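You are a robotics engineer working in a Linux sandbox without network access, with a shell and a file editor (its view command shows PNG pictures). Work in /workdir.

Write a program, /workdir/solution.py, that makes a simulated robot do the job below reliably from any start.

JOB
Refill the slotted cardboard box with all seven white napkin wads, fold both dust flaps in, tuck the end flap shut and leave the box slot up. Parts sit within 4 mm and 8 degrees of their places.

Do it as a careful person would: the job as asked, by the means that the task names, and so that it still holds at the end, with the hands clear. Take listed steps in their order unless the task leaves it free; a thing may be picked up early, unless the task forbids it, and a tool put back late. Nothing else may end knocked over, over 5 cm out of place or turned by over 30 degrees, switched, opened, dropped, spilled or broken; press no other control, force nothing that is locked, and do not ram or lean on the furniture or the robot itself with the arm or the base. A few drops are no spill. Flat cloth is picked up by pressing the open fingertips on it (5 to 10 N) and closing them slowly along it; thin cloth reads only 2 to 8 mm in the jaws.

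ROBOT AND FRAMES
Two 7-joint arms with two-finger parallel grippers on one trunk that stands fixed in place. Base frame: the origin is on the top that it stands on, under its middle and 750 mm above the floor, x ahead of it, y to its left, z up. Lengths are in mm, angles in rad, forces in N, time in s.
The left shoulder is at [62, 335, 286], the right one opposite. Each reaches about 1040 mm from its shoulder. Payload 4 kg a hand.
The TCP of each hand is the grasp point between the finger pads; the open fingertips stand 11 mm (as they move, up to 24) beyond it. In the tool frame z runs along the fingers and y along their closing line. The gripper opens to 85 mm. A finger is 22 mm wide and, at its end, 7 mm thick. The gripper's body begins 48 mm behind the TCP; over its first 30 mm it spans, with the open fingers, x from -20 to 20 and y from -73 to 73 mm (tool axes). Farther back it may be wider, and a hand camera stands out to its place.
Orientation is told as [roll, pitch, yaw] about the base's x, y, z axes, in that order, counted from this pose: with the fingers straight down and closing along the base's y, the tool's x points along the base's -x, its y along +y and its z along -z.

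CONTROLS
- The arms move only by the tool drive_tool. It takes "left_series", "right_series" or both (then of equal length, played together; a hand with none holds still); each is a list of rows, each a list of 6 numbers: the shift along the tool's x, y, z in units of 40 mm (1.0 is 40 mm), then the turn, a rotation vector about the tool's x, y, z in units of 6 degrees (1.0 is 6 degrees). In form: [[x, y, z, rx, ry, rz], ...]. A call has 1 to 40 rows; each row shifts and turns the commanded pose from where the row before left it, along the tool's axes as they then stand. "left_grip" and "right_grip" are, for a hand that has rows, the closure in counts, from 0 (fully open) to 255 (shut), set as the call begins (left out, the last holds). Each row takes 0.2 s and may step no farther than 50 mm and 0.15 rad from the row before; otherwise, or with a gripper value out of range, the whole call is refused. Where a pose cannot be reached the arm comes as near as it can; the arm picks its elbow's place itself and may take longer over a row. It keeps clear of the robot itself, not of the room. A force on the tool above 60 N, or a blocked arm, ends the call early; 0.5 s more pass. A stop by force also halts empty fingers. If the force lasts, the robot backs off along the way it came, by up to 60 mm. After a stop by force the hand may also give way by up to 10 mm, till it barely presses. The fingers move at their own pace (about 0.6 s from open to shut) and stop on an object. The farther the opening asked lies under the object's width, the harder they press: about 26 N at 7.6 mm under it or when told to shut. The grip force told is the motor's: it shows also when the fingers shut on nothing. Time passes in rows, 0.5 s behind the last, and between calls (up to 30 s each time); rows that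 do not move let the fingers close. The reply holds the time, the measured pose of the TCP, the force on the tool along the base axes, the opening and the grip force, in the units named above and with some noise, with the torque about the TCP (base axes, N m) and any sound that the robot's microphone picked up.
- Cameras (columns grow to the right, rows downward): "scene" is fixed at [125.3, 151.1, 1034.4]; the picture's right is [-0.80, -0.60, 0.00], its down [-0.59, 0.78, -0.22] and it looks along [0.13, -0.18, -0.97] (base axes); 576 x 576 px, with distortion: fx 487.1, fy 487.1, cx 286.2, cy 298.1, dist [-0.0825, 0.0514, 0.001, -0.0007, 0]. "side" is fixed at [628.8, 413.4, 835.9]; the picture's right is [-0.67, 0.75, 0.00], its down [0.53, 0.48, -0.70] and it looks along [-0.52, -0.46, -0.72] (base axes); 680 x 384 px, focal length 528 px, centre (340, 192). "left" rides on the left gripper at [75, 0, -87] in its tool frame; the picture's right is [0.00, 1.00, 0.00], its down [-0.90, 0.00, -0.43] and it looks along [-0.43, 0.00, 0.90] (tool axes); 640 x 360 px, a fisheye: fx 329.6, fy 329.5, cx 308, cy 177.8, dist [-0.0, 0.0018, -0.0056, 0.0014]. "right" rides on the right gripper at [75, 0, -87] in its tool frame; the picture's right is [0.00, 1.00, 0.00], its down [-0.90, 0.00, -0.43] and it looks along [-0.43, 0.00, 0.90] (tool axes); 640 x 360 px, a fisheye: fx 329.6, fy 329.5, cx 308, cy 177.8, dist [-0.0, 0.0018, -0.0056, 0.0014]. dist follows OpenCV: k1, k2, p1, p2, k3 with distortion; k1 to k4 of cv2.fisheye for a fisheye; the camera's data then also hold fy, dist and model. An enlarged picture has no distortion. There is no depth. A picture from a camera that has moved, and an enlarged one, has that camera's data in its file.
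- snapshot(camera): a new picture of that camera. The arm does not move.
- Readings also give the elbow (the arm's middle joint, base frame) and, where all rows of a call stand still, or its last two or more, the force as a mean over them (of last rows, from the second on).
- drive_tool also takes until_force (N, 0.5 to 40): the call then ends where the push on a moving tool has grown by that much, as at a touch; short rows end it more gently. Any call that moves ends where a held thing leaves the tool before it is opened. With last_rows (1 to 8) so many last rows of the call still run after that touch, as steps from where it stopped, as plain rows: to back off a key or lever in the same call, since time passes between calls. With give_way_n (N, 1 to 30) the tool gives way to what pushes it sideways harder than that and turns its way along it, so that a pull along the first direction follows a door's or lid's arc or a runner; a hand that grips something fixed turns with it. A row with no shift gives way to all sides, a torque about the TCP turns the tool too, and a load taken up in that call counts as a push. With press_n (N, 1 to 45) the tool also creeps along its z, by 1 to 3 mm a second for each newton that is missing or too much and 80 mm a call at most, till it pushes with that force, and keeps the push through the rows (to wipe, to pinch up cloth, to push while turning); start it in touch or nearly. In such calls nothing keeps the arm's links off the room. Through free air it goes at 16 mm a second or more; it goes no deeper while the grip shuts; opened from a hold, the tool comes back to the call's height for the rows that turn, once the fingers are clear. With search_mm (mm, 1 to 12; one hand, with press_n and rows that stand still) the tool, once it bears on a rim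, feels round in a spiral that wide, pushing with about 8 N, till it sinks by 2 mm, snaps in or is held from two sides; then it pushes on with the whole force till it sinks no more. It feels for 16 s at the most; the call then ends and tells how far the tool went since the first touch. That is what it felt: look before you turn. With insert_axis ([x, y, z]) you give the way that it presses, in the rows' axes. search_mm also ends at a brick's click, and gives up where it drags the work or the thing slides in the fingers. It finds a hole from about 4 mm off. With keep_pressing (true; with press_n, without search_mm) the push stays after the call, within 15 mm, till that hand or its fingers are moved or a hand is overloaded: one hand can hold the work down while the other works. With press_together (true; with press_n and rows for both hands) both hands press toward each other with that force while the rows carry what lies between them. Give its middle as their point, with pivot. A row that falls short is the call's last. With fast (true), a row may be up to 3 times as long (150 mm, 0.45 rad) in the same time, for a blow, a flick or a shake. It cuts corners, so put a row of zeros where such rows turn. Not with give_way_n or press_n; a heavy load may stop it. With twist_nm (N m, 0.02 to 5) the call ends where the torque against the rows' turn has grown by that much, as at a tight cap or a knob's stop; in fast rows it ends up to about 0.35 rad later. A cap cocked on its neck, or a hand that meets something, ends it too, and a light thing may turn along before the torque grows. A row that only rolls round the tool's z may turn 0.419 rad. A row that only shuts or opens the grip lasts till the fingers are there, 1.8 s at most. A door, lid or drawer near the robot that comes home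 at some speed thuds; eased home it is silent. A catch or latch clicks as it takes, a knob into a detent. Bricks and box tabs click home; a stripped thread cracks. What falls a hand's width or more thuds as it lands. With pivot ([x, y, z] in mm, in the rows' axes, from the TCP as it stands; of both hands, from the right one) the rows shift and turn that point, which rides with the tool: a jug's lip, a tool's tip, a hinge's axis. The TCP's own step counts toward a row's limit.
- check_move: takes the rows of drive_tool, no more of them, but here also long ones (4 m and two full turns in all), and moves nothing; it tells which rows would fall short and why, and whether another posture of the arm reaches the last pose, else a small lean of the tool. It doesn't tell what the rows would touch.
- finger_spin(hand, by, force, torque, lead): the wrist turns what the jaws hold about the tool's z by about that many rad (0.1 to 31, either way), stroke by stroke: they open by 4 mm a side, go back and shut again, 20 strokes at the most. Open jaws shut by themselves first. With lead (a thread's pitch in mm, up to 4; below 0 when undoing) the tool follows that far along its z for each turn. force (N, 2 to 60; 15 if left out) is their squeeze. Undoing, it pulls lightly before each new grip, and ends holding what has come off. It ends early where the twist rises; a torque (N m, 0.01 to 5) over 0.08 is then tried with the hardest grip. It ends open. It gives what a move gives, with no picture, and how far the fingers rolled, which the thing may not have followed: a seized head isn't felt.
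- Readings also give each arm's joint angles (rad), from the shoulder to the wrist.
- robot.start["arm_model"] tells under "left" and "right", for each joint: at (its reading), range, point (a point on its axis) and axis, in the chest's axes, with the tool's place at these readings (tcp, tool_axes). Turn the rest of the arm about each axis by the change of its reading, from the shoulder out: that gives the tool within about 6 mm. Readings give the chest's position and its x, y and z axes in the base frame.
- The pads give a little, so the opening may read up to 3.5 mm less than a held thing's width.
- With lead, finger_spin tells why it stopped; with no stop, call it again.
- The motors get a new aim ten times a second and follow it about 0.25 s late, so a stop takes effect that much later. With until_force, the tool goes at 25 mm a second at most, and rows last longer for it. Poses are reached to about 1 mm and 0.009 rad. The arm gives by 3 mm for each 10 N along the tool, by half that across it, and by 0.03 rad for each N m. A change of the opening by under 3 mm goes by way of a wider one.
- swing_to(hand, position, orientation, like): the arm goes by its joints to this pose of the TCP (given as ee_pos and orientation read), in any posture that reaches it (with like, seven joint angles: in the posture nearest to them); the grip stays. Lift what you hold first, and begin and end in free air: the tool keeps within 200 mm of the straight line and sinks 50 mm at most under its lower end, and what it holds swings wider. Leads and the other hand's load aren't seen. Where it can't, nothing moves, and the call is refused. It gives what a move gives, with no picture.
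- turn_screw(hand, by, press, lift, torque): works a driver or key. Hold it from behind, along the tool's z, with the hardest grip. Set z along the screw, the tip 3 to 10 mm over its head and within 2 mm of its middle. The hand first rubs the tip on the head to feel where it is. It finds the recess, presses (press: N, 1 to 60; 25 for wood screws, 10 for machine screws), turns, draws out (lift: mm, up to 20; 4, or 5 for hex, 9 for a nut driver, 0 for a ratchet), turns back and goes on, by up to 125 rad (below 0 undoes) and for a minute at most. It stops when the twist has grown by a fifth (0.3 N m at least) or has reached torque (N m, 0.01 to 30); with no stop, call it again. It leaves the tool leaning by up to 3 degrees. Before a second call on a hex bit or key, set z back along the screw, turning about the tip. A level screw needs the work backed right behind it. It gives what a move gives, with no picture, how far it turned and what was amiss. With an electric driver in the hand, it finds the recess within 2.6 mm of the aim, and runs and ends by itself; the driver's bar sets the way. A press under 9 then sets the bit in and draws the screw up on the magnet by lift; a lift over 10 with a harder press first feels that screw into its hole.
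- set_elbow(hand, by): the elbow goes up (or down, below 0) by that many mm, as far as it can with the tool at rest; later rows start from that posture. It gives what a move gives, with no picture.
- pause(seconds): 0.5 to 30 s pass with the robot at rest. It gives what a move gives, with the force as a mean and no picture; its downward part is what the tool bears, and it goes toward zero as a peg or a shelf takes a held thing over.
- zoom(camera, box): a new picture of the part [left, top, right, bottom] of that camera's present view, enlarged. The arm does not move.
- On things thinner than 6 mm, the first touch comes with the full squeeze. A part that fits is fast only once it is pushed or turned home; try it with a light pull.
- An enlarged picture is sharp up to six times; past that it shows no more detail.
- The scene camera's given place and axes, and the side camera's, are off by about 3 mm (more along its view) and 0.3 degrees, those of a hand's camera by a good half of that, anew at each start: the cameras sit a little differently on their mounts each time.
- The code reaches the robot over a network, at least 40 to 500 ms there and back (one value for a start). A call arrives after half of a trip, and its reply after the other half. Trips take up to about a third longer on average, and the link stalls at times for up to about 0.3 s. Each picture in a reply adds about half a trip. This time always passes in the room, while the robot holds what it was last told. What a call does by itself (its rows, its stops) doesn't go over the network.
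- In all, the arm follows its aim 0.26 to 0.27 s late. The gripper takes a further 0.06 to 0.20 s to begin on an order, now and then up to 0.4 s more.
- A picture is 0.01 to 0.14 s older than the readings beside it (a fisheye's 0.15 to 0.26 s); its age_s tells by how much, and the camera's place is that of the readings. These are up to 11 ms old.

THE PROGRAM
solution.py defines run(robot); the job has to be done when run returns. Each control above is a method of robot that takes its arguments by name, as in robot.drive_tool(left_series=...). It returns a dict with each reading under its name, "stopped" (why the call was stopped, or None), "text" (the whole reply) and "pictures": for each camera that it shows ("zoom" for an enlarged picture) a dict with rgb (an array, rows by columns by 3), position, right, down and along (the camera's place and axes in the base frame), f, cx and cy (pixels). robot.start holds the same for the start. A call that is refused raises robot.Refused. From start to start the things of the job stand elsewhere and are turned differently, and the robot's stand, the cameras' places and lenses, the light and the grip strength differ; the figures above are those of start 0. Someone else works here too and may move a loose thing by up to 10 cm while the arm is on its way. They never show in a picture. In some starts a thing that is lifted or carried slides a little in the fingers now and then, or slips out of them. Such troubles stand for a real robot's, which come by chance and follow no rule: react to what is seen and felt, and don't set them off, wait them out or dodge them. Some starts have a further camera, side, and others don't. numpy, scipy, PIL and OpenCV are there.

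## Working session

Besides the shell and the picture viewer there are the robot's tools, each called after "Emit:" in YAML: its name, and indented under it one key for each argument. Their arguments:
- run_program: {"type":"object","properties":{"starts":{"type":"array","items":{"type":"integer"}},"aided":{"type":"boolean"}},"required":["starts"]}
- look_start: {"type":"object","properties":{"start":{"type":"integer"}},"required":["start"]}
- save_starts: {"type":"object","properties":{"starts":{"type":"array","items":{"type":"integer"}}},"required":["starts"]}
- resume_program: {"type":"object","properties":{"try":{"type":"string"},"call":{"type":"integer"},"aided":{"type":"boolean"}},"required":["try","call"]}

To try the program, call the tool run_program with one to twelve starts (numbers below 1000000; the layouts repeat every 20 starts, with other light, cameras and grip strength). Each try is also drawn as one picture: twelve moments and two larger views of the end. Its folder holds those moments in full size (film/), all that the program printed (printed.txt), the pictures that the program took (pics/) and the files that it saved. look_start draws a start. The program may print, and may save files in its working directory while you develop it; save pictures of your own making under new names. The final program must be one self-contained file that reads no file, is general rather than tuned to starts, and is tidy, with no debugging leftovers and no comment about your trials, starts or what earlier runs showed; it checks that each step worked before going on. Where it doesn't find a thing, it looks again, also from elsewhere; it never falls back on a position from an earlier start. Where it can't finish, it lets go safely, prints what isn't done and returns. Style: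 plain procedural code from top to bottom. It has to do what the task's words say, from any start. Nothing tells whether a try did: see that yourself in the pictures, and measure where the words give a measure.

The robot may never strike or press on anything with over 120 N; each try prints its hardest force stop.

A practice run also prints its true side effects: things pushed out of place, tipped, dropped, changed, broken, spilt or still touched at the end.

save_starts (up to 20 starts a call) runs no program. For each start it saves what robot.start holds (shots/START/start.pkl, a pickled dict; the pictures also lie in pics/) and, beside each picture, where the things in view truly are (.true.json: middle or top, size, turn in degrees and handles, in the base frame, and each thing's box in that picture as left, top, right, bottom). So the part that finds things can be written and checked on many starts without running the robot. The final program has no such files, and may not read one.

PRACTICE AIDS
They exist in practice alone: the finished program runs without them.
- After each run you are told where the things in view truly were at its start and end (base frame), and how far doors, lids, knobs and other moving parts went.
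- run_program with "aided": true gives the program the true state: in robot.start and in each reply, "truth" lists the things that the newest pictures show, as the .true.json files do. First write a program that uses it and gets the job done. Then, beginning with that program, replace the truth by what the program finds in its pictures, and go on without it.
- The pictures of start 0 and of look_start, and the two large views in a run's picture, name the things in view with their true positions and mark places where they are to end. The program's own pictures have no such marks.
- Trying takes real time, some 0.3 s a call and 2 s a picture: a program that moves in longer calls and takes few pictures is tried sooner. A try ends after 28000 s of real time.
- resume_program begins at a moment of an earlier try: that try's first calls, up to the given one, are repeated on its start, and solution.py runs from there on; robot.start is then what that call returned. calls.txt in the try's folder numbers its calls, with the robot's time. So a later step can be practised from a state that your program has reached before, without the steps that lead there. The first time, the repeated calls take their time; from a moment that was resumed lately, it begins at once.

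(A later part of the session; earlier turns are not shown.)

```bash
cd /workdir && wc main.py && cat mk.sh && sed -n 1,420p main.py
```

```text
  776  4704 35265 main.py
#!/bin/bash
cat main.py spy.py "$@" > solution.py
"""Refill the slotted box with seven napkin wads, fold the dust flaps in and tuck the end flap shut.

The left hand pinches the box between its slot and its closed end and holds it mouth up. The right
hand takes the wads from their rack and lets them slide in, then works the flaps. Last, the left
hand sets the box down where it stood.

Poses are 4 x 4 matrices in mm. The box's frame lies in the middle of the end flap's hinge side,
with x out of the mouth and z toward the slot. A wad's frame lies in its middle, with x along its
long side toward the hand, y along its short side toward the hand and z across its thickness.
"""
import cv2
import numpy as np
from scipy.optimize import least_squares
from scipy.spatial.transform import Rotation

X, Y, Z = np.eye(3)
NOW = {}    # the newest readings
BOX = {}    # what is known of the box: its home, its pose in the left hand, the marks on its top
MOUNT = {}  # how far a hand's camera sits off its given place, in the tool's axes


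class Trouble(Exception):
    """A step that could not be done."""


# ---------------------------------------------------------------- geometry

def unit(vector):
    return np.array(vector, float) / np.linalg.norm(vector)


def span(low, high, step):
    return np.arange(low, high + step / 2, step)


def shift(x, y, z):
    pose = np.eye(4)
    pose[:3, 3] = x, y, z
    return pose


def turn(axis, degrees):
    pose = np.eye(4)
    pose[:3, :3] = Rotation.from_rotvec(np.multiply(axis, degrees), degrees=True).as_matrix()
    return pose


def frame(position, z, x):
    """The pose with this z axis and, as nearly as can be, this x axis."""
    z, y = unit(z), unit(np.cross(z, x))
    pose = shift(*position)
    pose[:3, :3] = np.column_stack([np.cross(y, z), y, z])
    return pose


def apply(pose, points):
    return np.asarray(points, float) @ pose[:3, :3].T + pose[:3, 3]


def inverse(pose):
    return np.linalg.inv(pose)


def near(one, other, mm, degrees):
    change = inverse(one) @ other
    angle = np.degrees(Rotation.from_matrix(change[:3, :3]).magnitude())
    return np.linalg.norm(change[:3, 3]) < mm and angle < degrees


def outline(*sides):
    """Points along each side (from, to, the way in which it gets brighter), with that way."""
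    steps = (np.arange(12)[:, None] + 0.5) / 12
    return np.array([np.hstack([np.add(start, steps * np.subtract(end, start)), np.tile(way, (12, 1))])
                     for start, end, way in sides])


def rings(radius, *middles):
    """The same for level circles that get brighter inward."""
    ways = np.array([turn(Z, angle)[:3, 0] for angle in span(15, 345, 30)])
    return np.array([np.hstack([middle - radius * ways, ways]) for middle in middles])


# ---------------------------------------------------------------- the things and the hands

WAD_COUNT = 7
BOX_LENGTH, BOX_WIDTH, BOX_HEIGHT = 178, 128, 82
SLOT_START, SLOT_END, SLOT_HALF = -40.5, -129.5, 17.3
FLAP_LENGTH = 77.5
WAD_TOP = 114       # height of a wad's upper edge in the rack
FLOWERS_END = -40   # where the print of a wad that lies in the box ends

BOX_OUTLINE = outline(((-45, -18.5, 82), (-125, -18.5, 82), Y), ((-45, 16, 82), (-125, 16, 82), -Y),
                      ((SLOT_END, -13, 82), (SLOT_END, 13, 82), X), ((SLOT_START, -13, 82), (SLOT_START, 13, 82), -X),
                      ((1, -50, 82), (1, 0, 82), X), ((1, 0, 82), (1, 50, 82), X))
WAD_EDGE = outline(((-70, 53, -4), (0, 53, -4), Z), ((0, 53, -4), (70, 53, -4), Z),
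                   ((-70, 53, 4), (0, 53, 4), -Z), ((0, 53, 4), (70, 53, 4), -Z),
                   ((74, 53, -2), (74, 53, 2), -X), ((-74, 53, -2), (-74, 53, 2), X))
WAD_FLOWERS = rings(4.5, *[(-58.5, y, 4) for y in span(-37.5, 37.5, 12.5)],
                    *[(x, y, 4) for x in span(-45.5, -6.5, 13) for y in (-37.5, 37.5)])

FINGERS_DOWN = frame((0, 0, 0), -Z, -X)
BOX_GRIP = frame((-154, 0, 90), -Z, -Y)                                 # the left hand in the box's frame
BOX_ON_THE_WAY = shift(330, 280, 30) @ turn(Z, -127) @ shift(154, 0, 0)
BOX_HELD = shift(330, 290, 85) @ turn(Z, -127) @ turn(Y, -50) @ shift(154, 0, -89)
WAD_SHOWN = shift(9, 0, 96)                                             # a wad over the top, in the box's frame
WAD_GRIP = shift(58, 42, 0) @ turn(Z, -35) @ frame((0, 0, 0), -Y, -X)   # the right hand in a wad's frame
READY = shift(330, -220, 300) @ turn(X, -35) @ frame((0, 0, 0), -Z, -Y)
READY_JOINTS = np.array([0.27, 0.33, -0.72, 1.76, -2.62, -1.69, 0.46])
WAD_LOOKOUTS = [(-20, 90, 30), (-120, 60, 30), (100, 60, 30), (0, -30, 30)]    # from the ready pose

# The fingertip's way while tucking: angle of the end flap, angle of its tab, mm out along the tab, mm pressed down.
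TUCKING = [(44, 45, 10, 0), (43, 20, 10, 0), (41, 0, 10, 0), (34, -10, 10, 2), (26, -20, 10, 4.5),
           (18, -20, 10, 6.5), (11, -20, 9.5, 6.5), (7.5, -20, 8.5, 6.5)]


# ---------------------------------------------------------------- moving

def tool(hand):
    pose = shift(*NOW[hand + '_ee_pos']) @ FINGERS_DOWN
    pose[:3, :3] = Rotation.from_euler('xyz', NOW[hand + '_orientation']).as_matrix() @ pose[:3, :3]
    return pose


def opening(hand):
    return NOW[hand + '_finger_gap']


def move(robot, hand, poses, gap=None, step=40, swivel=0.13, rest=1, **options):
    """Go through the poses in straight lines; tell whether the hand got there unhindered."""
    rows, here = [], tool(hand)
    for pose in poses:
        change = inverse(here) @ pose
        spin = Rotation.from_matrix(change[:3, :3]).as_rotvec()
        count = int(max(np.linalg.norm(change[:3, 3]) / step, np.linalg.norm(spin) / swivel)) + 1
        for k in range(count):
            way = Rotation.from_rotvec(-spin * k / count).apply(change[:3, 3])
            rows.append([*(way / count / 40).tolist(), *(np.degrees(spin) / count / 6).tolist()])
        here = pose
    rows += [[0.0] * 6] * rest
    if gap is not None:
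        options[hand + '_grip'] = round(255 * (1 - gap / 85))
    for first in range(0, len(rows), 40):
        NOW.update(robot.drive_tool(**{hand + '_series': rows[first:first + 40]}, **options))
        if NOW['stopped']:
            return False
    return near(tool(hand), here, 12, 5)


def must_move(robot, hand, poses, **options):
    """The same, but go on where the move only ended because a flap sprang from between the open fingers."""
    for _ in range(3):
        if move(robot, hand, poses, **options):
            return
        if 'left the tool' not in str(NOW['stopped']) or NOW[hand + '_grasp_force'] > 5:
            break
        poses = poses[np.argmin([np.linalg.norm((pose - tool(hand))[:3, 3]) for pose in poses]):]
    raise Trouble(f'the {hand} arm did not get where it was sent')


def set_fingers(robot, hand, gap):
    move(robot, hand, [], gap=gap, rest=4)
    return opening(hand)


def pose_at(robot, joints):
    """Where the right tool is at these joint angles."""
    arm = robot.start['arm_model']['right']
    pose = shift(*robot.start['chest position'])
    for angle, at, point, axis in zip(joints, arm['at'], np.array(arm['point']), arm['axis']):
        pose = pose @ shift(*point) @ turn(unit(axis), np.degrees(angle - at)) @ shift(*-point)
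    return pose @ frame(arm['tcp'], arm['tool_axes'][2], arm['tool_axes'][0])


def swing(robot, joints, pose=None, splits=2):
    """Swing the right arm to a posture, in halves where the whole swing is refused."""
    pose = pose_at(robot, joints) if pose is None else pose
    angles = Rotation.from_matrix(pose[:3, :3] @ FINGERS_DOWN[:3, :3]).as_euler('xyz')
    try:
        NOW.update(robot.swing_to(hand='right', position=pose[:3, 3].tolist(), orientation=angles.tolist(),
                                  like=joints.tolist()))
    except robot.Refused:
        if splits == 0:
            raise Trouble('the right arm cannot take up its posture')
        swing(robot, (joints + NOW['right_joint angles']) / 2, None, splits - 1)
        swing(robot, joints, pose, splits - 1)


def get_ready(robot):
    """Bring the right arm above the rack, in the posture from which it also reaches the box's mouth."""
    joints = np.array(NOW['right_joint angles'])
    if joints[5] > 0:
        folded = (joints + READY_JOINTS) / 2
        folded[[1, 2, 3, 5]] = 0.1, folded[0], 2.15, -0.3
        swing(robot, folded)
    swing(robot, READY_JOINTS, READY)


# ---------------------------------------------------------------- seeing

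def look(robot, camera):
    picture = robot.snapshot(camera=camera)['pictures'][camera]
    if camera in MOUNT:
        return {**picture, 'position': picture['position'] + tool(camera)[:3, :3] @ MOUNT[camera]}
    return picture


def look_around(robot, hand):
    return [look(robot, camera) for camera in ('scene', 'side', hand) if camera in robot.start['pictures']]


def pixels(picture, points):
    offset = np.asarray(points, float) - picture['position']
    x, y, z = offset @ picture['right'], offset @ picture['down'], offset @ picture['along']
    if picture.get('model') == 'fisheye':
        radius = np.hypot(x, y) + 1e-9
        angle = np.arctan2(radius, z)
        gain = angle * np.polyval([*picture['dist'][::-1], 1], angle ** 2) / radius
        u, v = x * gain, y * gain
    else:
        k1, k2, p1, p2, k3 = picture.get('dist', [0] * 5)
        x, y = x / np.maximum(z, 1), y / np.maximum(z, 1)
        square = x * x + y * y
        gain = np.polyval([k3, k2, k1, 1], square)
        u = x * gain + 2 * p1 * x * y + p2 * (square + 2 * x * x)
        v = y * gain + 2 * p2 * x * y + p1 * (square + 2 * y * y)
    return np.stack([picture['cx'] + picture['f'] * u, picture['cy'] + picture.get('fy', picture['f']) * v], -1)


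def brightness(picture, channel, blur=0.6):
    return cv2.GaussianBlur(np.log(picture['rgb'][..., channel].astype('f4') + 25), (0, 0), blur)


def orange(picture, blur):
    return brightness(picture, 0, blur) - brightness(picture, 2, blur)


def sample(picture, image, points):
    """The image's values at a grid of points in space; nan where they lie outside of it."""
    places = np.clip(pixels(picture, points), -9, 9999).astype('f4')
    return cv2.remap(image, places[..., 0], places[..., 1], cv2.INTER_LINEAR, borderValue=(np.nan,) * 4)


def grid(xs, ys, z):
    return np.stack(np.meshgrid(xs, ys, [z], indexing='ij'), -1)[:, :, 0]


def fit_outline(picture, image, sides, pose, axis, reach):
    """Slide the pose across one of its axes, and turn it about that, till the sides lie on edges.

    The reach limits the two slides and the turn. Gives the pose found and the contrast along each side.
    """
    middle = sides[..., :3].mean((0, 1))
    across = np.delete(np.eye(3), axis.argmax(), 0)
    cube = np.stack(np.meshgrid(*[[-1, 0, 1]] * 3), -1).reshape(-1, 3)
    trials = np.stack(np.meshgrid(*[span(-limit, limit, 4) for limit in reach]), -1).reshape(-1, 3)
    for spacing in (4, 2, 1, 0.5, 0.25):
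        offsets = max(1.25 * spacing, 1.5) * np.array([[-1], [-0.4], [0.4], [1]])
        probes = (sides[..., None, :3] + offsets * sides[..., None, 3:] - middle).reshape(-1, 3)
        turns = Rotation.from_rotvec(trials[:, 2:] * axis, degrees=True).as_matrix()
        points = probes @ turns.transpose(0, 2, 1) + (middle + trials[:, :2] @ across)[:, None]
        seen = sample(picture, image, apply(pose, points)).reshape(len(trials), len(sides), -1, 4)
        contrast = np.nan_to_num(seen[..., 2:].mean(-1) - seen[..., :2].mean(-1))
        ranking = np.argsort(-np.tanh(contrast).mean((1, 2)))
        best = trials[ranking[0]]
        trials = np.unique((trials[ranking[:25], None] + cube * spacing / 2).reshape(-1, 3), axis=0)
    found = pose @ shift(*middle + best[:2] @ across) @ turn(axis, best[2]) @ shift(*-middle)
    return found, np.median(contrast[ranking[0]], axis=1)


def spot_box(picture):
    """The best match (score, pose) for a dark top with a light slot and a white flap at one end."""
    x, y = np.moveaxis(grid(span(-189, 21, 3), span(-75, 75, 3), 0), -1, 0)[:2]
    model = np.full(x.shape, 0.3, 'f4')
    model[(x < 0) & (x > -BOX_LENGTH) & (abs(y) < BOX_WIDTH / 2)] = 0
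    model[(x < SLOT_START) & (x > SLOT_END) & (abs(y) < SLOT_HALF)] = 0.7
    model[(x > 0) & (abs(y) < 55)] = 1
    image, points = brightness(picture, 0), grid(span(-330, 330, 3), span(-330, 330, 3), BOX_HEIGHT)
    best = (0, None)
    for heading in span(-150, -40, 5):
        area = shift(260, 60, 0) @ turn(Z, heading)
        view = sample(picture, image, apply(area, points))
        in_view = cv2.matchTemplate(np.isfinite(view).astype('f4'), np.ones_like(model), cv2.TM_CCORR) / model.size
        score = cv2.matchTemplate(np.nan_to_num(view - image.mean()), model, cv2.TM_CCOEFF_NORMED) * (in_view > 0.85)
        i, j = np.unravel_index(score.argmax(), score.shape)
        if score[i, j] > best[0]:
            best = (score[i, j], area @ shift(points[i, j, 0] - x[0, 0], points[i, j, 1] - y[0, 0], 0))
    return best


def measure_box(picture, guess):
    """The pose of the box on the table, seen from close above; None if it is not near the guess."""
    box, contrast = fit_outline(picture, brightness(picture, 0), BOX_OUTLINE, guess, Z, (20, 20, 8))
    return box if min(contrast[:2]) > 0.08 and np.sort(contrast[:4])[1:].mean() > 0.25 else None


def top_view(picture, box):
    points = grid(span(-BOX_LENGTH - 20, 20, 0.5), span(-BOX_WIDTH / 2 - 20, BOX_WIDTH / 2 + 20, 0.5), BOX_HEIGHT)
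    return points, sample(picture, brightness(picture, 1) - brightness(picture, 1, 5), apply(box, points))


def learn_marks(picture, box):
    """Patches of the print on the box's top that the left camera sees past the fingers."""
    points, view = top_view(picture, box)
    x, y = points[..., 0], points[..., 1]
    free = (x < -6) & (x > 6 - BOX_LENGTH) & (y > -BOX_WIDTH / 2 - 1)
    free &= (y < -SLOT_HALF - 5) | (x < SLOT_END - 8) & (y < BOX_WIDTH / 2 - 6)
    free = free.astype('u1') & cv2.erode(np.isfinite(view).astype('u1'), np.ones((31, 31)))
    corners = cv2.goodFeaturesToTrack(np.nan_to_num(view), 60, 0.01, 10, mask=free, blockSize=11)
    return [(i, j, view[i - 12:i + 13, j - 12:j + 13]) for j, i in corners[:, 0].astype(int)]


def match_marks(picture, box, marks, reach):
    """For the marks that are seen: where they belong on the box's top, and where on it they seem to be."""
    points, view = top_view(picture, box)
    view = np.nan_to_num(view)
    known, found = [], []
    for i, j, patch in marks:
        window = view[i - 12 - reach:i + 13 + reach, j - 12 - reach:j + 13 + reach]
        score = cv2.matchTemplate(window, patch, cv2.TM_CCOEFF_NORMED)
        score = cv2.resize(score, None, fx=5, fy=5, interpolation=cv2.INTER_LANCZOS4)
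        if score.max() > 0.8:
            offset = (np.array(np.unravel_index(score.argmax(), score.shape)) - 2) / 5 - reach
            known.append(points[i, j])
            found.append(points[i, j] + np.append(offset / 2, 0))
    return np.reshape(known, (-1, 3)), np.reshape(found, (-1, 3))


def track_box(picture, box, marks):
    """The pose of the held box that brings its marks to where they are seen; None if they are not."""
    for reach in (26, 6):
        known, found = match_marks(picture, box, marks, reach)
        if len(known) < 8:
            return None
        seen = pixels(picture, apply(box, found))

        def slid(by):
            return box @ BOX_GRIP @ shift(*by[:3]) @ turn(by[3:], 1) @ inverse(BOX_GRIP)

        def misfit(by):
            return np.append(pixels(picture, apply(slid(by), known)) - seen, 0.05 * by)

        box = slid(least_squares(misfit, np.zeros(6), loss='soft_l1', f_scale=0.5).x)
    return box


def parallax(picture, hand, points):
    """How far level points lie from where they are seen, per mm that the camera is off along the tool's axes."""
    rays = points - picture['position']
    return hand[:2, :3] - (rays[:, :2] / rays[:, 2:])[..., None] * hand[2, :3]


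def spot_wads(picture):
    """The poses of the wads that stand in the rack, seen as white bars; the farthest first."""
    image, points = brightness(picture, 2), grid(span(-330, 330, 2), span(-330, 330, 2), WAD_TOP)
    white, bars = np.percentile(image, 97), []
    for heading in span(45, 135, 3):
        area = shift(300, -180, 0) @ turn(Z, heading)
        middle = cv2.blur(np.nan_to_num(sample(picture, image, apply(area, points))), (3, 1))
        darker, lighter = np.sort([np.roll(middle, 4, 1), np.roll(middle, -4, 1)], axis=0)
        ridge = 2 * np.clip(middle - lighter, -0.1, 0.15) + 0.5 * np.clip(middle - darker, 0, 0.6)
        score = cv2.blur(ridge * np.clip(1 + 1.5 * (middle - white), 0, 1) * (darker > 1), (1, 73))
        peaks = (score > 0.36) & (score == cv2.dilate(score, np.ones((41, 9))))
        bars += [(s, area @ shift(*p) @ turn(X, 90) @ shift(0, -53, 0)) for s, p in zip(score[peaks], points[peaks])]
    wads = []
    for _, wad in sorted(bars, key=lambda bar: -bar[0]):
        x, y = wad[:2, 3]
        if 20 < x < 560 and -430 < y < 0 and not any(same_wad(wad, other) for other in wads):
            wads.append(wad)
    return sorted(wads, key=lambda wad: -wad[0, 3])


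def same_wad(one, other):
    along, _, across = abs(apply(inverse(other), one[:3, 3]))
    return along < 140 and across < 25


def measure_wad(picture, guess):
    """The pose of a standing wad, seen from close above; None if there is none near the guess."""
    wad, contrast = fit_outline(picture, brightness(picture, 2), WAD_EDGE, guess, Y, (44, 16, 12))
    return wad if min(contrast[:4]) > 0.05 and contrast[:4].mean() > 0.15 and contrast[4] > 0.05 else None


def measure_held_wad(picture, guess):
    """The pose of the wad that is held over the box's top, from the flowers round a corner; None if unseen."""
    wad, contrast = fit_outline(picture, orange(picture, 1), WAD_FLOWERS, guess, Z, (44, 44, 24))
    return wad if sum(contrast > 0.08) >= 5 and sum(contrast[7:] > 0.08) >= 2 else None


def count_wads(picture, box):
    """How many wads lie in the box, from where the top one's flowers are seen to end through the slot.

    Only a wad that has slid home gives a whole number. None if no flowers are seen.
    """
    slot = grid(span(SLOT_END + 20, SLOT_START - 2, 0.25), span(-19, 7, 0.5), BOX_HEIGHT)
    flowers = slot[sample(picture, orange(picture, 1.5) - orange(picture, 8), apply(box, slot)) > 0.13]
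    if len(flowers) < 30:
        return None
    x, _, z = apply(inverse(box), picture['position'])
    top = z - (z - BOX_HEIGHT) * (FLOWERS_END - x) / (np.percentile(flowers[:, 0], 99) - x)
    return (top - 1.5) / 8.45


def end_flap_angle(picture, box):
    """How far the end flap stands open, from where its white tip gives way to the darker table."""
    angles, tip = span(20, 85, 1), grid([0], span(-45, 45, 5), FLAP_LENGTH)[0]
    tips = [apply(box @ shift(0, 0, 2) @ turn(Y, angle), tip) for angle in angles]
    shade = np.median(sample(picture, brightness(picture, 1), tips), axis=1)
    return angles[2 + np.argmax(shade[:-4] - shade[4:])]


def seam_width(picture, box):
    """How much white card shows between the dark top and the dark end flap."""
    strip = grid(span(-8, 25, 0.5), span(-20, 45, 2), BOX_HEIGHT)
    shade = np.median(sample(picture, brightness(picture, 1), apply(box, strip)), axis=1)
    return 0.5 * np.sum(shade > np.percentile(shade, 10) + 0.7)


# ---------------------------------------------------------------- holding the box

def calibrate_camera(robot, box):
```

```bash
cd /workdir && sed -n 420,780p main.py
```

```text
def calibrate_camera(robot, box):
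    """Learn where the left camera really sits, by seeing the print on the box from three places."""
    first, hand = look(robot, 'left'), tool('left')
    marks = learn_marks(first, box)
    slopes, shifts = [0.3 * np.eye(3)], [np.zeros(3)]
    for view in (shift(130, 20, 115) @ BOX_GRIP, shift(-100, 134, 115) @ turn(Z, 90) @ BOX_GRIP):
        must_move(robot, 'left', [box @ view], rest=3)
        picture = look(robot, 'left')
        known, found = (apply(box, points) for points in match_marks(picture, box, marks, 26))
        slopes.append((parallax(first, hand, known) - parallax(picture, tool('left'), found)).reshape(-1, 3))
        shifts.append((found - known)[:, :2].ravel())
    slopes, shifts = np.vstack(slopes), np.concatenate(shifts)
    MOUNT['left'] = least_squares(lambda off: slopes @ off - shifts, np.zeros(3), loss='cauchy', f_scale=0.5).x
    must_move(robot, 'left', [hand], rest=0)


def find_box(robot):
    """Leave the left hand just above its grip on the box and give the box's pose."""
    lookouts = [shift(400, 150, 300) @ turn(Y, 25), shift(400, 20, 300) @ turn(Y, 25), shift(450, 280, 300)]
    pictures = look_around(robot, 'left')
    for lookout in lookouts * 2:
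        score, box = max((spot_box(picture) for picture in pictures), key=lambda found: found[0])
        above = False
        for _ in range(5 if score > 0.5 else 0):
            height = 45 if above else 115
            must_move(robot, 'left', [box @ shift(0, 0 if above else 20, height) @ BOX_GRIP], gap=70, rest=3)
            guess, box = box, measure_box(look(robot, 'left'), box)
            if box is None:
                break
            if 'left' not in MOUNT:
                calibrate_camera(robot, box)
            if above and near(box, guess, 3, 1.5):
                return box
            above = True
        must_move(robot, 'left', [shift(0, 0, max(0, 200 - tool('left')[2, 3])) @ tool('left'), lookout @ FINGERS_DOWN])
        pictures = look_around(robot, 'left')
    raise Trouble('the box was not found')


def grip_box(robot):
    """Pinch the box between its slot and its closed end."""
    for _ in range(4):
        box = find_box(robot)
        grip = box @ BOX_GRIP
        if move(robot, 'left', [shift(0, 0, 30) @ grip, grip], step=5, until_force=6):
            if 42 < set_fingers(robot, 'left', 0) < 53:
                hand = tool('left')
                box = frame(hand[:3, 3] * [1, 1, 0], Z, -hand[:3, 1]) @ shift(BOX_LENGTH - opening('left') / 2, 0, 0)
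                BOX.setdefault('home', box)
                BOX['marks'] = learn_marks(look(robot, 'left'), box)
                BOX['in hand'] = inverse(hand) @ box
                return box
        set_fingers(robot, 'left', 70)
        must_move(robot, 'left', [shift(0, 0, 110) @ grip], step=20)
    raise Trouble('the box could not be gripped')


def held_box(robot):
    """Look how the box sits in the left hand and give its pose; None if it is no longer seen there."""
    if 'in hand' not in BOX or opening('left') < 38:
        return None
    box = track_box(look(robot, 'left'), tool('left') @ BOX['in hand'], BOX['marks'])
    if box is not None:
        BOX['in hand'] = inverse(tool('left')) @ box
    return box


def carry_box(robot, boxes, step=20, **options):
    return move(robot, 'left', [box @ inverse(BOX['in hand']) for box in boxes], step=step, swivel=0.08, rest=2, **options)


def release_box(robot):
    """Set the box down where it stood, if the left hand still has it, and take the hand up."""
    if 'in hand' not in BOX:
        return
    home = BOX['home']
    if opening('left') > 38:
        way = [BOX_ON_THE_WAY, home @ shift(-45, 60, 30), home @ shift(0, 0, 25)]
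        if carry_box(robot, way if (tool('left') @ BOX['in hand'])[2, 0] > 0.2 else way[1:]):
            held_box(robot)
    if opening('left') > 38:
        box = tool('left') @ BOX['in hand']
        place = home if near(box, home, 60, 20) else frame(box[:3, 3] * [1, 1, 0], Z, box[:3, 0])
        carry_box(robot, [place @ shift(0, 0, 12), place @ shift(0, 0, -1)], step=3, until_force=8)
        set_fingers(robot, 'left', 66)
    del BOX['in hand']
    hand = tool('left')
    must_move(robot, 'left', [hand @ shift(0, 0, -50), frame((*hand[:2, 3], 230), -Z, hand[:3, 0])], step=20, rest=2)


def hold_box_up(robot):
    """See to it that the left hand holds the box mouth up, gripping it anew if need be; give its pose."""
    for _ in range(8):
        box = held_box(robot)
        if box is None:
            release_box(robot)
            box = grip_box(robot)
        if near(box, BOX_HELD, 12, 4):
            return box
        if box[2, 3] < 20:
            carry_box(robot, [box @ shift(-15, 15, 8), box @ shift(-45, 60, 30), BOX_ON_THE_WAY, BOX_HELD])
        else:
            carry_box(robot, [BOX_HELD] if box[2, 0] > 0.2 else [BOX_ON_THE_WAY, BOX_HELD])
    raise Trouble('the box could not be held up')


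def put_box_back(robot):
    """Leave the box slot up where it stood."""
    for _ in range(3):
        release_box(robot)
        must_move(robot, 'left', [BOX['home'] @ shift(0, 20, 115) @ BOX_GRIP], gap=70, rest=2)
        box = measure_box(look(robot, 'left'), BOX['home'])
        if box is not None and near(box, BOX['home'], 15, 8):
            return
        box = grip_box(robot)
        carry_box(robot, [shift(0, 0, 30) @ box])
    raise Trouble('the box was not seen lying where it stood')


# ---------------------------------------------------------------- filling

def find_wad(robot, wads):
    """Leave the right hand above the next standing wad and give its pose. Keeps the list of wads up to date."""
    for lookout in [None] + WAD_LOOKOUTS * 2:
        if lookout is not None:
            must_move(robot, 'right', [shift(0, 0, 40) @ tool('right'), shift(*lookout) @ READY], gap=0, rest=2)
            wads[:] = spot_wads(look(robot, 'right'))
        for _ in range(6):
            if not wads:
                break
            guess = wads[0]
            hover = guess @ shift(10, 75, 0) @ WAD_GRIP
            way = [hover] if near(hover, tool('right'), 100, 30) else [shift(0, 0, 40) @ hover, hover]
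            must_move(robot, 'right', way, gap=24, rest=2)
            wad = measure_wad(look(robot, 'right'), guess)
            if wad is None:
                wads[:] = [] if lookout is None else wads[1:]
                continue
            wads[:] = [wad @ inverse(guess) @ other for other in wads]
            if near(wad, guess, 12, 3) and abs(apply(inverse(guess), wad[:3, 3])[2]) < 5:
                return wads.pop(0)
    raise Trouble('no further wad was found standing in the rack')


def holds_wad():
    return 4 < opening('right') < 12


def take_wad(robot, wads):
    """Pinch the next wad by its upper corner and lift it out of the rack; give the hand's pose at the grip."""
    for _ in range(4):
        get_ready(robot)
        grip = find_wad(robot, wads) @ WAD_GRIP
        must_move(robot, 'right', [grip @ shift(0, 0, -52)], step=20, rest=0)
        if move(robot, 'right', [grip], step=5, until_force=5):
            set_fingers(robot, 'right', 0)
            if holds_wad() and move(robot, 'right', [shift(0, 0, 130) @ grip], step=15) and holds_wad():
                return grip
        if holds_wad():
            move(robot, 'right', [grip], step=5, until_force=3)
        set_fingers(robot, 'right', 24)
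        must_move(robot, 'right', [shift(0, 0, 70) @ tool('right'), READY], step=20)
        wads.clear()
    raise Trouble('a wad could not be taken')


def put_wad_back(robot, grip):
    """Draw the right hand away from the box and, if it still has its wad, stand that in the rack again."""
    if tool('right')[1, 3] > -50:
        move(robot, 'right', [shift(*120 * BOX_HELD[:3, 0]) @ tool('right')], step=15)
    move(robot, 'right', [frame((290, -120, 380), tool('right')[:3, 2], tool('right')[:3, 0]), READY], step=25)
    if holds_wad() and move(robot, 'right', [shift(0, 0, 180) @ grip], step=25):
        move(robot, 'right', [grip], step=5, until_force=3)
        set_fingers(robot, 'right', 24)
        must_move(robot, 'right', [shift(0, 0, 70) @ tool('right'), READY], step=20)


def entering(distance):
    """A wad's pose in the box's frame with its leading edge this far before the mouth."""
    return shift(0, 0, 70) @ turn(Y, -10) @ shift(74 + distance, 0, 0)


def check_grip(robot, box, grip):
    """Hold the wad over the box's top, where the left camera sees it; give the hand's pose on the wad.

    A wad that is not seen there has swung round in the fingers, so the hand turns till it shows.
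    """
    swings = [grip @ turn(Y, angle) for angle in (25, 50, -20)]
    for _ in range(8):
        must_move(robot, 'right', [box @ WAD_SHOWN @ grip], rest=2)
        guess = tool('right') @ inverse(grip)
        wad = measure_held_wad(look(robot, 'left'), guess)
        if wad is not None:
            grip = inverse(wad) @ tool('right')
            if near(wad, guess, 8, 3):
                return grip
        elif swings:
            grip = swings.pop(0)
        else:
            break
    raise Trouble('the wad in the hand was not seen')


def put_wad_in(robot):
    """Bring the wad's leading half into the mouth and let it slide down."""
    box, grip = hold_box_up(robot), WAD_GRIP
    between = box @ entering(120) @ grip
    between[:3, 3] = 290, -120, 380
    must_move(robot, 'right', [between, box @ shift(150, 0, 15) @ WAD_SHOWN @ grip], rest=0)
    for _ in range(3):
        must_move(robot, 'right', [box @ shift(90, 0, 5) @ WAD_SHOWN @ grip], rest=0)
        grip = check_grip(robot, box, grip)
        must_move(robot, 'right', [box @ shift(100, 0, 0) @ WAD_SHOWN @ grip, box @ entering(20) @ grip], step=30)
        if move(robot, 'right', [box @ entering(-62) @ grip], step=5, until_force=4) or not holds_wad():
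            set_fingers(robot, 'right', 20)
            must_move(robot, 'right', [box @ entering(18) @ grip, box @ entering(98) @ grip, shift(0, 60, 0) @ between, READY])
            return
        must_move(robot, 'right', [box @ entering(45) @ grip], step=10)
        box = held_box(robot)
        if box is None:
            break
    raise Trouble('a wad caught on the mouth')


def wad_arrived(robot, before, released):
    """Whether one more wad lies in the box than before; tips the box further if it has not slid home."""
    for _ in range(3):
        box = hold_box_up(robot)
        count = count_wads(look(robot, 'left'), box)
        if count is None and before < 2:
            return released     # the lowest wads may lie where the slot does not show their print
        if count is not None and count < before + 2.5:
            return count > before + (0.25 if released else 0.75)
        carry_box(robot, [box @ BOX_GRIP @ turn(X, 15) @ inverse(BOX_GRIP), box])
    raise Trouble('a wad did not slide home')


def fill_box(robot):
    hold_box_up(robot)
    wads, inside = [], 0
    for _ in range(WAD_COUNT + 4):
        grip, released = take_wad(robot, wads), True
        try:
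            put_wad_in(robot)
        except Trouble:
            released = False
            put_wad_back(robot, grip)
            wads.clear()
        inside += wad_arrived(robot, inside, released)
        if inside == WAD_COUNT:
            return
    raise Trouble(f'only {inside} wads went in')


# ---------------------------------------------------------------- shutting

def fingertips(gap):
    """How far the fingertips stand beyond the tool's centre point at this opening."""
    return np.sqrt(57.5 ** 2 - (gap / 2 - 6) ** 2) - 33.4


def tips(box, x, y, z, gap=0):
    """The right hand's pose, pointing straight down, with its fingertips at this place of the held box."""
    return box @ shift(x, y, z) @ turn(Y, -40) @ frame((fingertips(gap), 0, 0), -X, Z)


def look_at_mouth(robot, box):
    must_move(robot, 'right', [tips(box, 110, 0, 130)], step=20, rest=2)
    return look(robot, 'right')


def fold_dust_flaps(robot):
    """Sweep each dust flap in with the shut fingers, then press both flat with the open ones."""
    get_ready(robot)
    for _ in range(3):
        box = hold_box_up(robot)
        must_move(robot, 'right', [tips(box, 110, 0, 130)], gap=0)
        for side in (1, -1):
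            must_move(robot, 'right', [tips(box, 60, 95 * side, 110), tips(box, 22, 95 * side, 55)], step=15)
            must_move(robot, 'right', [tips(box, x, y * side, 55) for x, y in ((22, 62), (16, 45), (7, 38))], step=4)
            must_move(robot, 'right', [tips(box, 25, 30 * side, 70), tips(box, 60, 0, 110)], step=10)
        must_move(robot, 'right', [tips(box, 45, 0, 95, 80)], gap=80, rest=3)
        must_move(robot, 'right', [tips(box, 15, 0, 58, 80)], step=6, rest=0)
        must_move(robot, 'right', [tips(box, 8, 0, 58, 80)], step=2, rest=4)
        must_move(robot, 'right', [tips(box, 15, 0, 66, 80)], step=2, rest=0)
        must_move(robot, 'right', [tips(box, 45, 0, 120, 80)], step=10, rest=0)
        # A dust flap that is not folded in props the end flap wide open.
        if end_flap_angle(look_at_mouth(robot, box), box) < 54:
            return
    raise Trouble('the dust flaps did not stay folded')


def push_tab_in(robot, box):
    """Swing the end flap up with one fingertip on its tab, which bends the tab in under the top; push it home."""
    def finger(point, back=0):
        return box @ shift(*point) @ turn(Y, -22) @ frame((fingertips(20) + back, 0, -10), -X, Y)

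    way = [apply(shift(0, 0, 2) @ turn(Y, flap) @ shift(0, 0, FLAP_LENGTH - deep) @ turn(Y, tab), (-out, 0, 0))
           for flap, tab, out, deep in TUCKING]
    raised = way[-1] + 9 * Z
    must_move(robot, 'right', [finger(way[0], 40)], gap=20, rest=2)
    must_move(robot, 'right', [finger(way[0], 6)], step=6, rest=2)
    must_move(robot, 'right', [finger(point) for point in way], step=2, rest=2)
    must_move(robot, 'right', [finger(raised)], step=2)
    move(robot, 'right', [finger(raised - 9 * X)], step=2, rest=3)
    must_move(robot, 'right', [finger(raised, 30), finger(raised, 80)], step=10, rest=0)


def pull_end_flap_open(robot, box):
    """Drag a tab that has run up on the box's top off it, and bend the end flap back."""
    must_move(robot, 'right', [tips(box, 15, 0, 110)], gap=0)
    must_move(robot, 'right', [tips(box, -2, 0, 90), tips(box, 20, 0, 88)], step=3)


def tuck_end_flap(robot):
    for _ in range(3):
        box = hold_box_up(robot)
        push_tab_in(robot, box)
        if seam_width(look_at_mouth(robot, box), box) < 8:
            return
        pull_end_flap_open(robot, box)
    raise Trouble('the end flap did not tuck in')


# ---------------------------------------------------------------- the job

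def clear_right_hand(robot):
    """Take the right hand away from the box and the rack."""
    hand = tool('right')
    back = shift(*60 * BOX_HELD[:3, 0]) if hand[1, 3] > -50 else shift(0, 0, 60)
    must_move(robot, 'right', [back @ hand, frame((300, -150, 380), hand[:3, 2], hand[:3, 0])], step=25)


def let_go(robot):
    for step in (clear_right_hand, release_box):
        try:
            step(robot)
        except (Trouble, robot.Refused) as trouble:
            print(f'While letting go: {trouble}.')


def run(robot):
    NOW.update(robot.start)
    to_do = ['filling the box', 'folding the dust flaps', 'tucking the end flap', 'leaving the box slot up']
    try:
        fill_box(robot)
        del to_do[0]
        fold_dust_flaps(robot)
        del to_do[0]
        tuck_end_flap(robot)
        del to_do[0]
        clear_right_hand(robot)
        put_box_back(robot)
        print('The box is filled, shut and lies slot up.')
    except (Trouble, robot.Refused) as trouble:
        print(f'Stopped: {trouble}. Not done: {", ".join(to_do)}.')
        let_go(robot)
```

```bash
cd /workdir && cat spy.py && cat t6.py && cat dat.py && cat x1.py && ls runs | tail -40
```

```text
# ======================= development harness =======================
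import pickle, sys, builtins, traceback
np.set_printoptions(precision=1, suppress=True, linewidth=250)
def log(*a):
    with open('log.txt', 'a') as f: builtins.print('%3.0f' % NOW.get('time_s', 0), *a, file=f)
def print(*a): builtins.print(*a); log('PRINT', *a)
TR = {}; CNT = [0]
def _who():
    names = [f.name for f in traceback.extract_stack() if f.name in globals() and not f.name.startswith('_') and f.name not in ('move', 'must_move', 'look', 'run', 'look_around', 'swing', 'carry_box')]
    return names[-1] if names else 'run'
class _Spy:
    def __init__(s, r): s.r = r; s.start = r.start; s.Refused = r.Refused; TR['T'] = r.start.get('truth')
    def __getattr__(s, name):
        def call(**kw):
            CNT[0] += 1
            try: r = getattr(s.r, name)(**kw)
            except s.r.Refused as e:
                CNT[0] -= 1; log('REFUSED', name, str(e)[:150]); raise
            if r.get('truth'): TR['T'] = r['truth']
            if name in ('snapshot', 'zoom'):
                d = {k: v for k, v in r.items() if k != 'text'}; d['S'] = {k: v for k, v in NOW.items() if k.startswith(('left_', 'right_', 'time'))}
                d['BOX'] = dict(BOX) if _who() == 'held_box' else {k: v for k, v in BOX.items() if k != 'marks'}; d['MOUNT'] = dict(MOUNT)
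                pickle.dump(d, open('d%03d_%s_%s.pkl' % (CNT[0], _who(), kw['camera']), 'wb'))
            else:
                h = kw.get('hand') or ('left' if 'left_series' in kw else 'right')
                x = ' | '.join(l[:110] for l in r['text'].split('\n') if not l.startswith(('left_', 'right_', 'chest', 'time_s', 'truth', 'stopped')) and 'joints allow' not in l)
                F = np.array(r[h + '_ft_force'])
                if x and not (x == 'heard: thud' and _who() in ('fold_dust_flaps', 'push_tab_in')) or r['stopped'] or np.linalg.norm(F) > 7 or TR.get('all'):
                    log('#%d' % CNT[0], _who(), h[0], np.array(r[h + '_ee_pos']).round(), 'F', F, 'gap', r[h + '_finger_gap'], np.array(r[h + '_joint angles']) if TR.get('all') or x and 'heard' not in x else '', (r['stopped'] or '')[:110], x)
            return r
        return call
def _things(word): return [t for t in TR.get('T') or [] if word in t['name']]
def _flaps(): return ' '.join('%s %.0f' % (t['name'][:2], t['now']) for t in sorted(TR.get('T') or [], key=lambda t: t['name']) if 'now' in t)
def _boxerr(b):
    t, h = _things('slotted'), _things('end flap')
    return '' if not t else 'c %s hinge %s' % (apply(inverse(b), t[0]['centre']) - [-89, 0, 41], apply(inverse(b), h[0]['pivot']) - [0, 0, 2] if h else '')
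def _waderr(w):
    ts = _things('wad')
    if not ts: return ''
    t = min(ts, key=lambda t: np.linalg.norm(t['centre'] - w[:3, 3]))
    return 'err %s yaw %.1f' % (apply(inverse(w), t['centre']), (t['yaw'] - np.degrees(np.arctan2(w[1, 0], w[0, 0])) + 90) % 180 - 90)
def _wv(w):
    ts = _things('wad')
    return apply(inverse(w), min(ts, key=lambda t: np.linalg.norm(t['centre'] - w[:3, 3]))['centre']) if ts else np.zeros(3)
def _wrap(name, tell):
    if name not in globals(): return
    f = globals()[name]
    def g(*a, **k):
        r = f(*a, **k); s = tell(r, *a)
        if s is not None: log('#%d' % CNT[0], name, s)
        return r
    globals()[name] = g
def _fo(r, *a): TR['c'] = r[1] * 10
_wrap('fit_outline', _fo)
_wrap('measure_box', lambda r, *a: None if r is not None and min(TR['c'][:2]) > 2 and np.sort(TR['c'][:4])[1:].mean() > 3.5 and near(r, a[1], 15, 5) else '%s %s' % ('None' if r is None else _boxerr(r), TR['c']))
_wrap('measure_wad', lambda r, *a: None if r is not None and near(r, a[1], 12, 3) and min(TR['c'][:5]) > 1.5 and np.abs(_wv(r)).max() < 2.5 else '%s %s' % ('None' if r is None else '%s %s' % (r[:2, 3].round(), _waderr(r)), TR['c']))
def _tb(r, pic, box, marks):
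    if r is None: return 'None'
    D = inverse(box) @ r; rot = Rotation.from_matrix(D[:3, :3]).as_rotvec(degrees=True)
    if np.linalg.norm(D[:3, 3]) > 1.5 or any(f.name in ('tuck_end_flap',) for f in traceback.extract_stack()):
        TR['first'] = 1
        return 'moved %s %s %s gap %s %s %s' % (D[:3, 3], rot, _boxerr(r), opening('left'), NOW['left_grasp_force'], _flaps())
_wrap('track_box', _tb)
_wrap('measure_held_wad', lambda r, *a: None if r is not None and near(r, a[1], 8, 3) and np.abs(_wv(r)).max() < 5 else '%s %s' % ('None' if r is None else 'off %s %.1f %s' % ((inverse(a[1]) @ r)[:2, 3], np.degrees((inverse(a[1]) @ r)[1, 0]), _waderr(r)), ''.join('%d' % np.clip(2 * x, 0, 9) for x in TR['c'])))
_wrap('calibrate_camera', lambda r, *a: str(MOUNT['left']))
_wrap('grip_box', lambda r, *a: _boxerr(r))
_wrap('count_wads', lambda r, *a: TR.setdefault('n', []).append('-' if r is None else '%.1f' % r))
_wrap('put_wad_back', lambda r, *a: 'done')
_wrap('seam_width', lambda r, *a: '%s %s' % (r, _flaps()))
_wrap('end_flap_angle', lambda r, *a: '%s %s' % (r, _flaps()))
_lg = let_go
def let_go(robot):
    log('FAILED', [f.name for f in traceback.extract_tb(sys.exc_info()[2]) if f.name != 'g'][1:])
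    for c in ('left', 'right', 'scene'): robot.snapshot(camera=c)
    _lg(robot)
_run = run
def run(robot):
    try: (globals().get('experiment') or _run)(_Spy(robot))
    except Exception:
        log('FAILED', [f.name for f in traceback.extract_tb(sys.exc_info()[2])][1:], repr(sys.exc_info()[1])); r = _Spy(robot); r.pause(seconds=2)
        for c in ('left', 'right', 'scene'): r.snapshot(camera=c)
    log('END', _flaps(), *TR.get('n', []))
from dat import load,files,save,tile,glob,np
import main,time
from main import *
def prep(f):
    pic,P,T,d=load(f); NOW.update(d['S']); BOX.update(d.get('BOX',{})); MOUNT.clear(); MOUNT.update(d.get('MOUNT',{}))
    cam=f[:-4].split('_')[-1]
    if cam in MOUNT: pic['position']=pic['position']+tool(cam)[:3,:3]@MOUNT[cam]
    return pic,T
def waderr(w,T):
    t=min([t for t in T if 'wad' in t['name']],key=lambda t:np.linalg.norm(t['centre']-w[:3,3])); return apply(inverse(w),t['centre'])
if __name__=='__main__':
  for s in (0,3):
    for f in sorted(glob.glob('runs/016_start%d/d*_experiment_left.pkl'%s))[:6]:
        pic,T=prep(f); box=tool('left')@BOX['in hand']; t=time.time()
        kin=tool('right')@inverse(WAD_GRIP)
        image = cv2.GaussianBlur(pic['rgb'][..., 0].astype('f4'), (0, 0), 0.6) / 120
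        for g in (box@SHOWN,):
            w,c=fit_outline(pic,image,WAD_FACE,g,Z,44,20); D=inverse(kin)@w
            print(f[-28:-20],'shown',(inverse(box@SHOWN)@kin)[:2,3],'vs kin',D[:3,3],'%.1f'%np.degrees(D[1,0]),'truth',waderr(w,T),c*10,'%.2f'%(time.time()-t))
import pickle,glob,numpy as np,cv2
from scipy.spatial.transform import Rotation as Rot
from PIL import Image
np.set_printoptions(precision=1,suppress=True,linewidth=220)
R0=np.diag([-1.,1,-1])
def load(f):
    d=pickle.load(open(f,'rb')); pic=list(d['pictures'].values())[0]
    for k in ('position','right','down','along'): pic[k]=np.array(pic[k],float)
    P={h:(np.array(d['S'][h+'_ee_pos']),Rot.from_euler('xyz',d['S'][h+'_orientation']).as_matrix()@R0) for h in('left','right')}
    return pic,P,d.get('truth'),d
def files(tag,runs='*'): return sorted(glob.glob(f'runs/{runs}/d*_{tag}.pkl'))
def save(im,name='v/a.png',s=1):
    im=np.ascontiguousarray(im)
    if im.dtype!=np.uint8: im=np.clip(im,0,255).astype(np.uint8)
    if s!=1: im=cv2.resize(im,None,fx=s,fy=s,interpolation=cv2.INTER_CUBIC)
    Image.fromarray(im).save(name)
def tile(ims,cols):
    h=max(i.shape[0] for i in ims); w=max(i.shape[1] for i in ims); M=np.zeros((h*((len(ims)+cols-1)//cols),w*cols,3),np.uint8)
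    for k,i in enumerate(ims):
        i=np.clip(i,0,255).astype(np.uint8)
        if i.ndim==2: i=np.dstack([i]*3)
        M[k//cols*h:k//cols*h+i.shape[0],k%cols*w:k%cols*w+i.shape[1]]=i
    return M
def experiment(robot):
    global WAD_GRIP
    NOW.update(robot.start); TR['all']=1
    wads = max((wad_row(spot_wads(picture)) for picture in robot.start['pictures'].values()), key=len)
    log(len(wads))
    raise_box(robot)
    take_wad(robot, wads)
    box = held_box(robot); grip=WAD_GRIP
    between = box @ entering(120) @ grip
    between[:3, 3] = 290, -120, 380
    must_move(robot, 'right', [between, box @ shift(150, 0, 15) @ SHOWN @ grip, box @ shift(70, 0, 5) @ SHOWN @ grip], rest=2)
    for s in [shift(0,0,0),shift(0,-36,0)@turn(Z,9),shift(0,-70,0),shift(0,-80,0)@turn(Z,9),shift(-15,20,0),shift(-15,45,0)]:
        must_move(robot,'right',[box@SHOWN@s@grip],rest=2); look(robot,'left')
    must_move(robot, 'right', [box @ shift(100, 0, 0) @ SHOWN @ grip, box @ entering(20) @ grip], step=30)
    move(robot, 'right', [box @ entering(-62) @ grip], step=5, until_force=4)
    look(robot,'right'); look(robot,'left')
    set_fingers(robot, 'right', 20)
    look(robot, 'right'); look(robot,'left')
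006_start1
007_start1
008_start1
009_start1
010_start1
011_start1
012_start0
012_start3
012_start9
013_start0
013_start3
013_start9
014_start0
015_start0
016_start0
016_start3
017_start1
017_start2
017_start3
017_start4
017_start5
017_start6
018_start10
018_start11
018_start12
018_start13
018_start14
018_start15
018_start16
018_start17
018_start7
018_start8
019_start12
019_start13
019_start15
019_start16
019_start8
020_start12
021_start15
021_start16
```

```bash
cd /workdir && sed -i 's/peaks = (score > 0.36)/peaks = (score > 0.43)/' main.py && ./mk.sh && python -c "import solution" && cp main.py main_v3.py && nproc
```

```text
2
```

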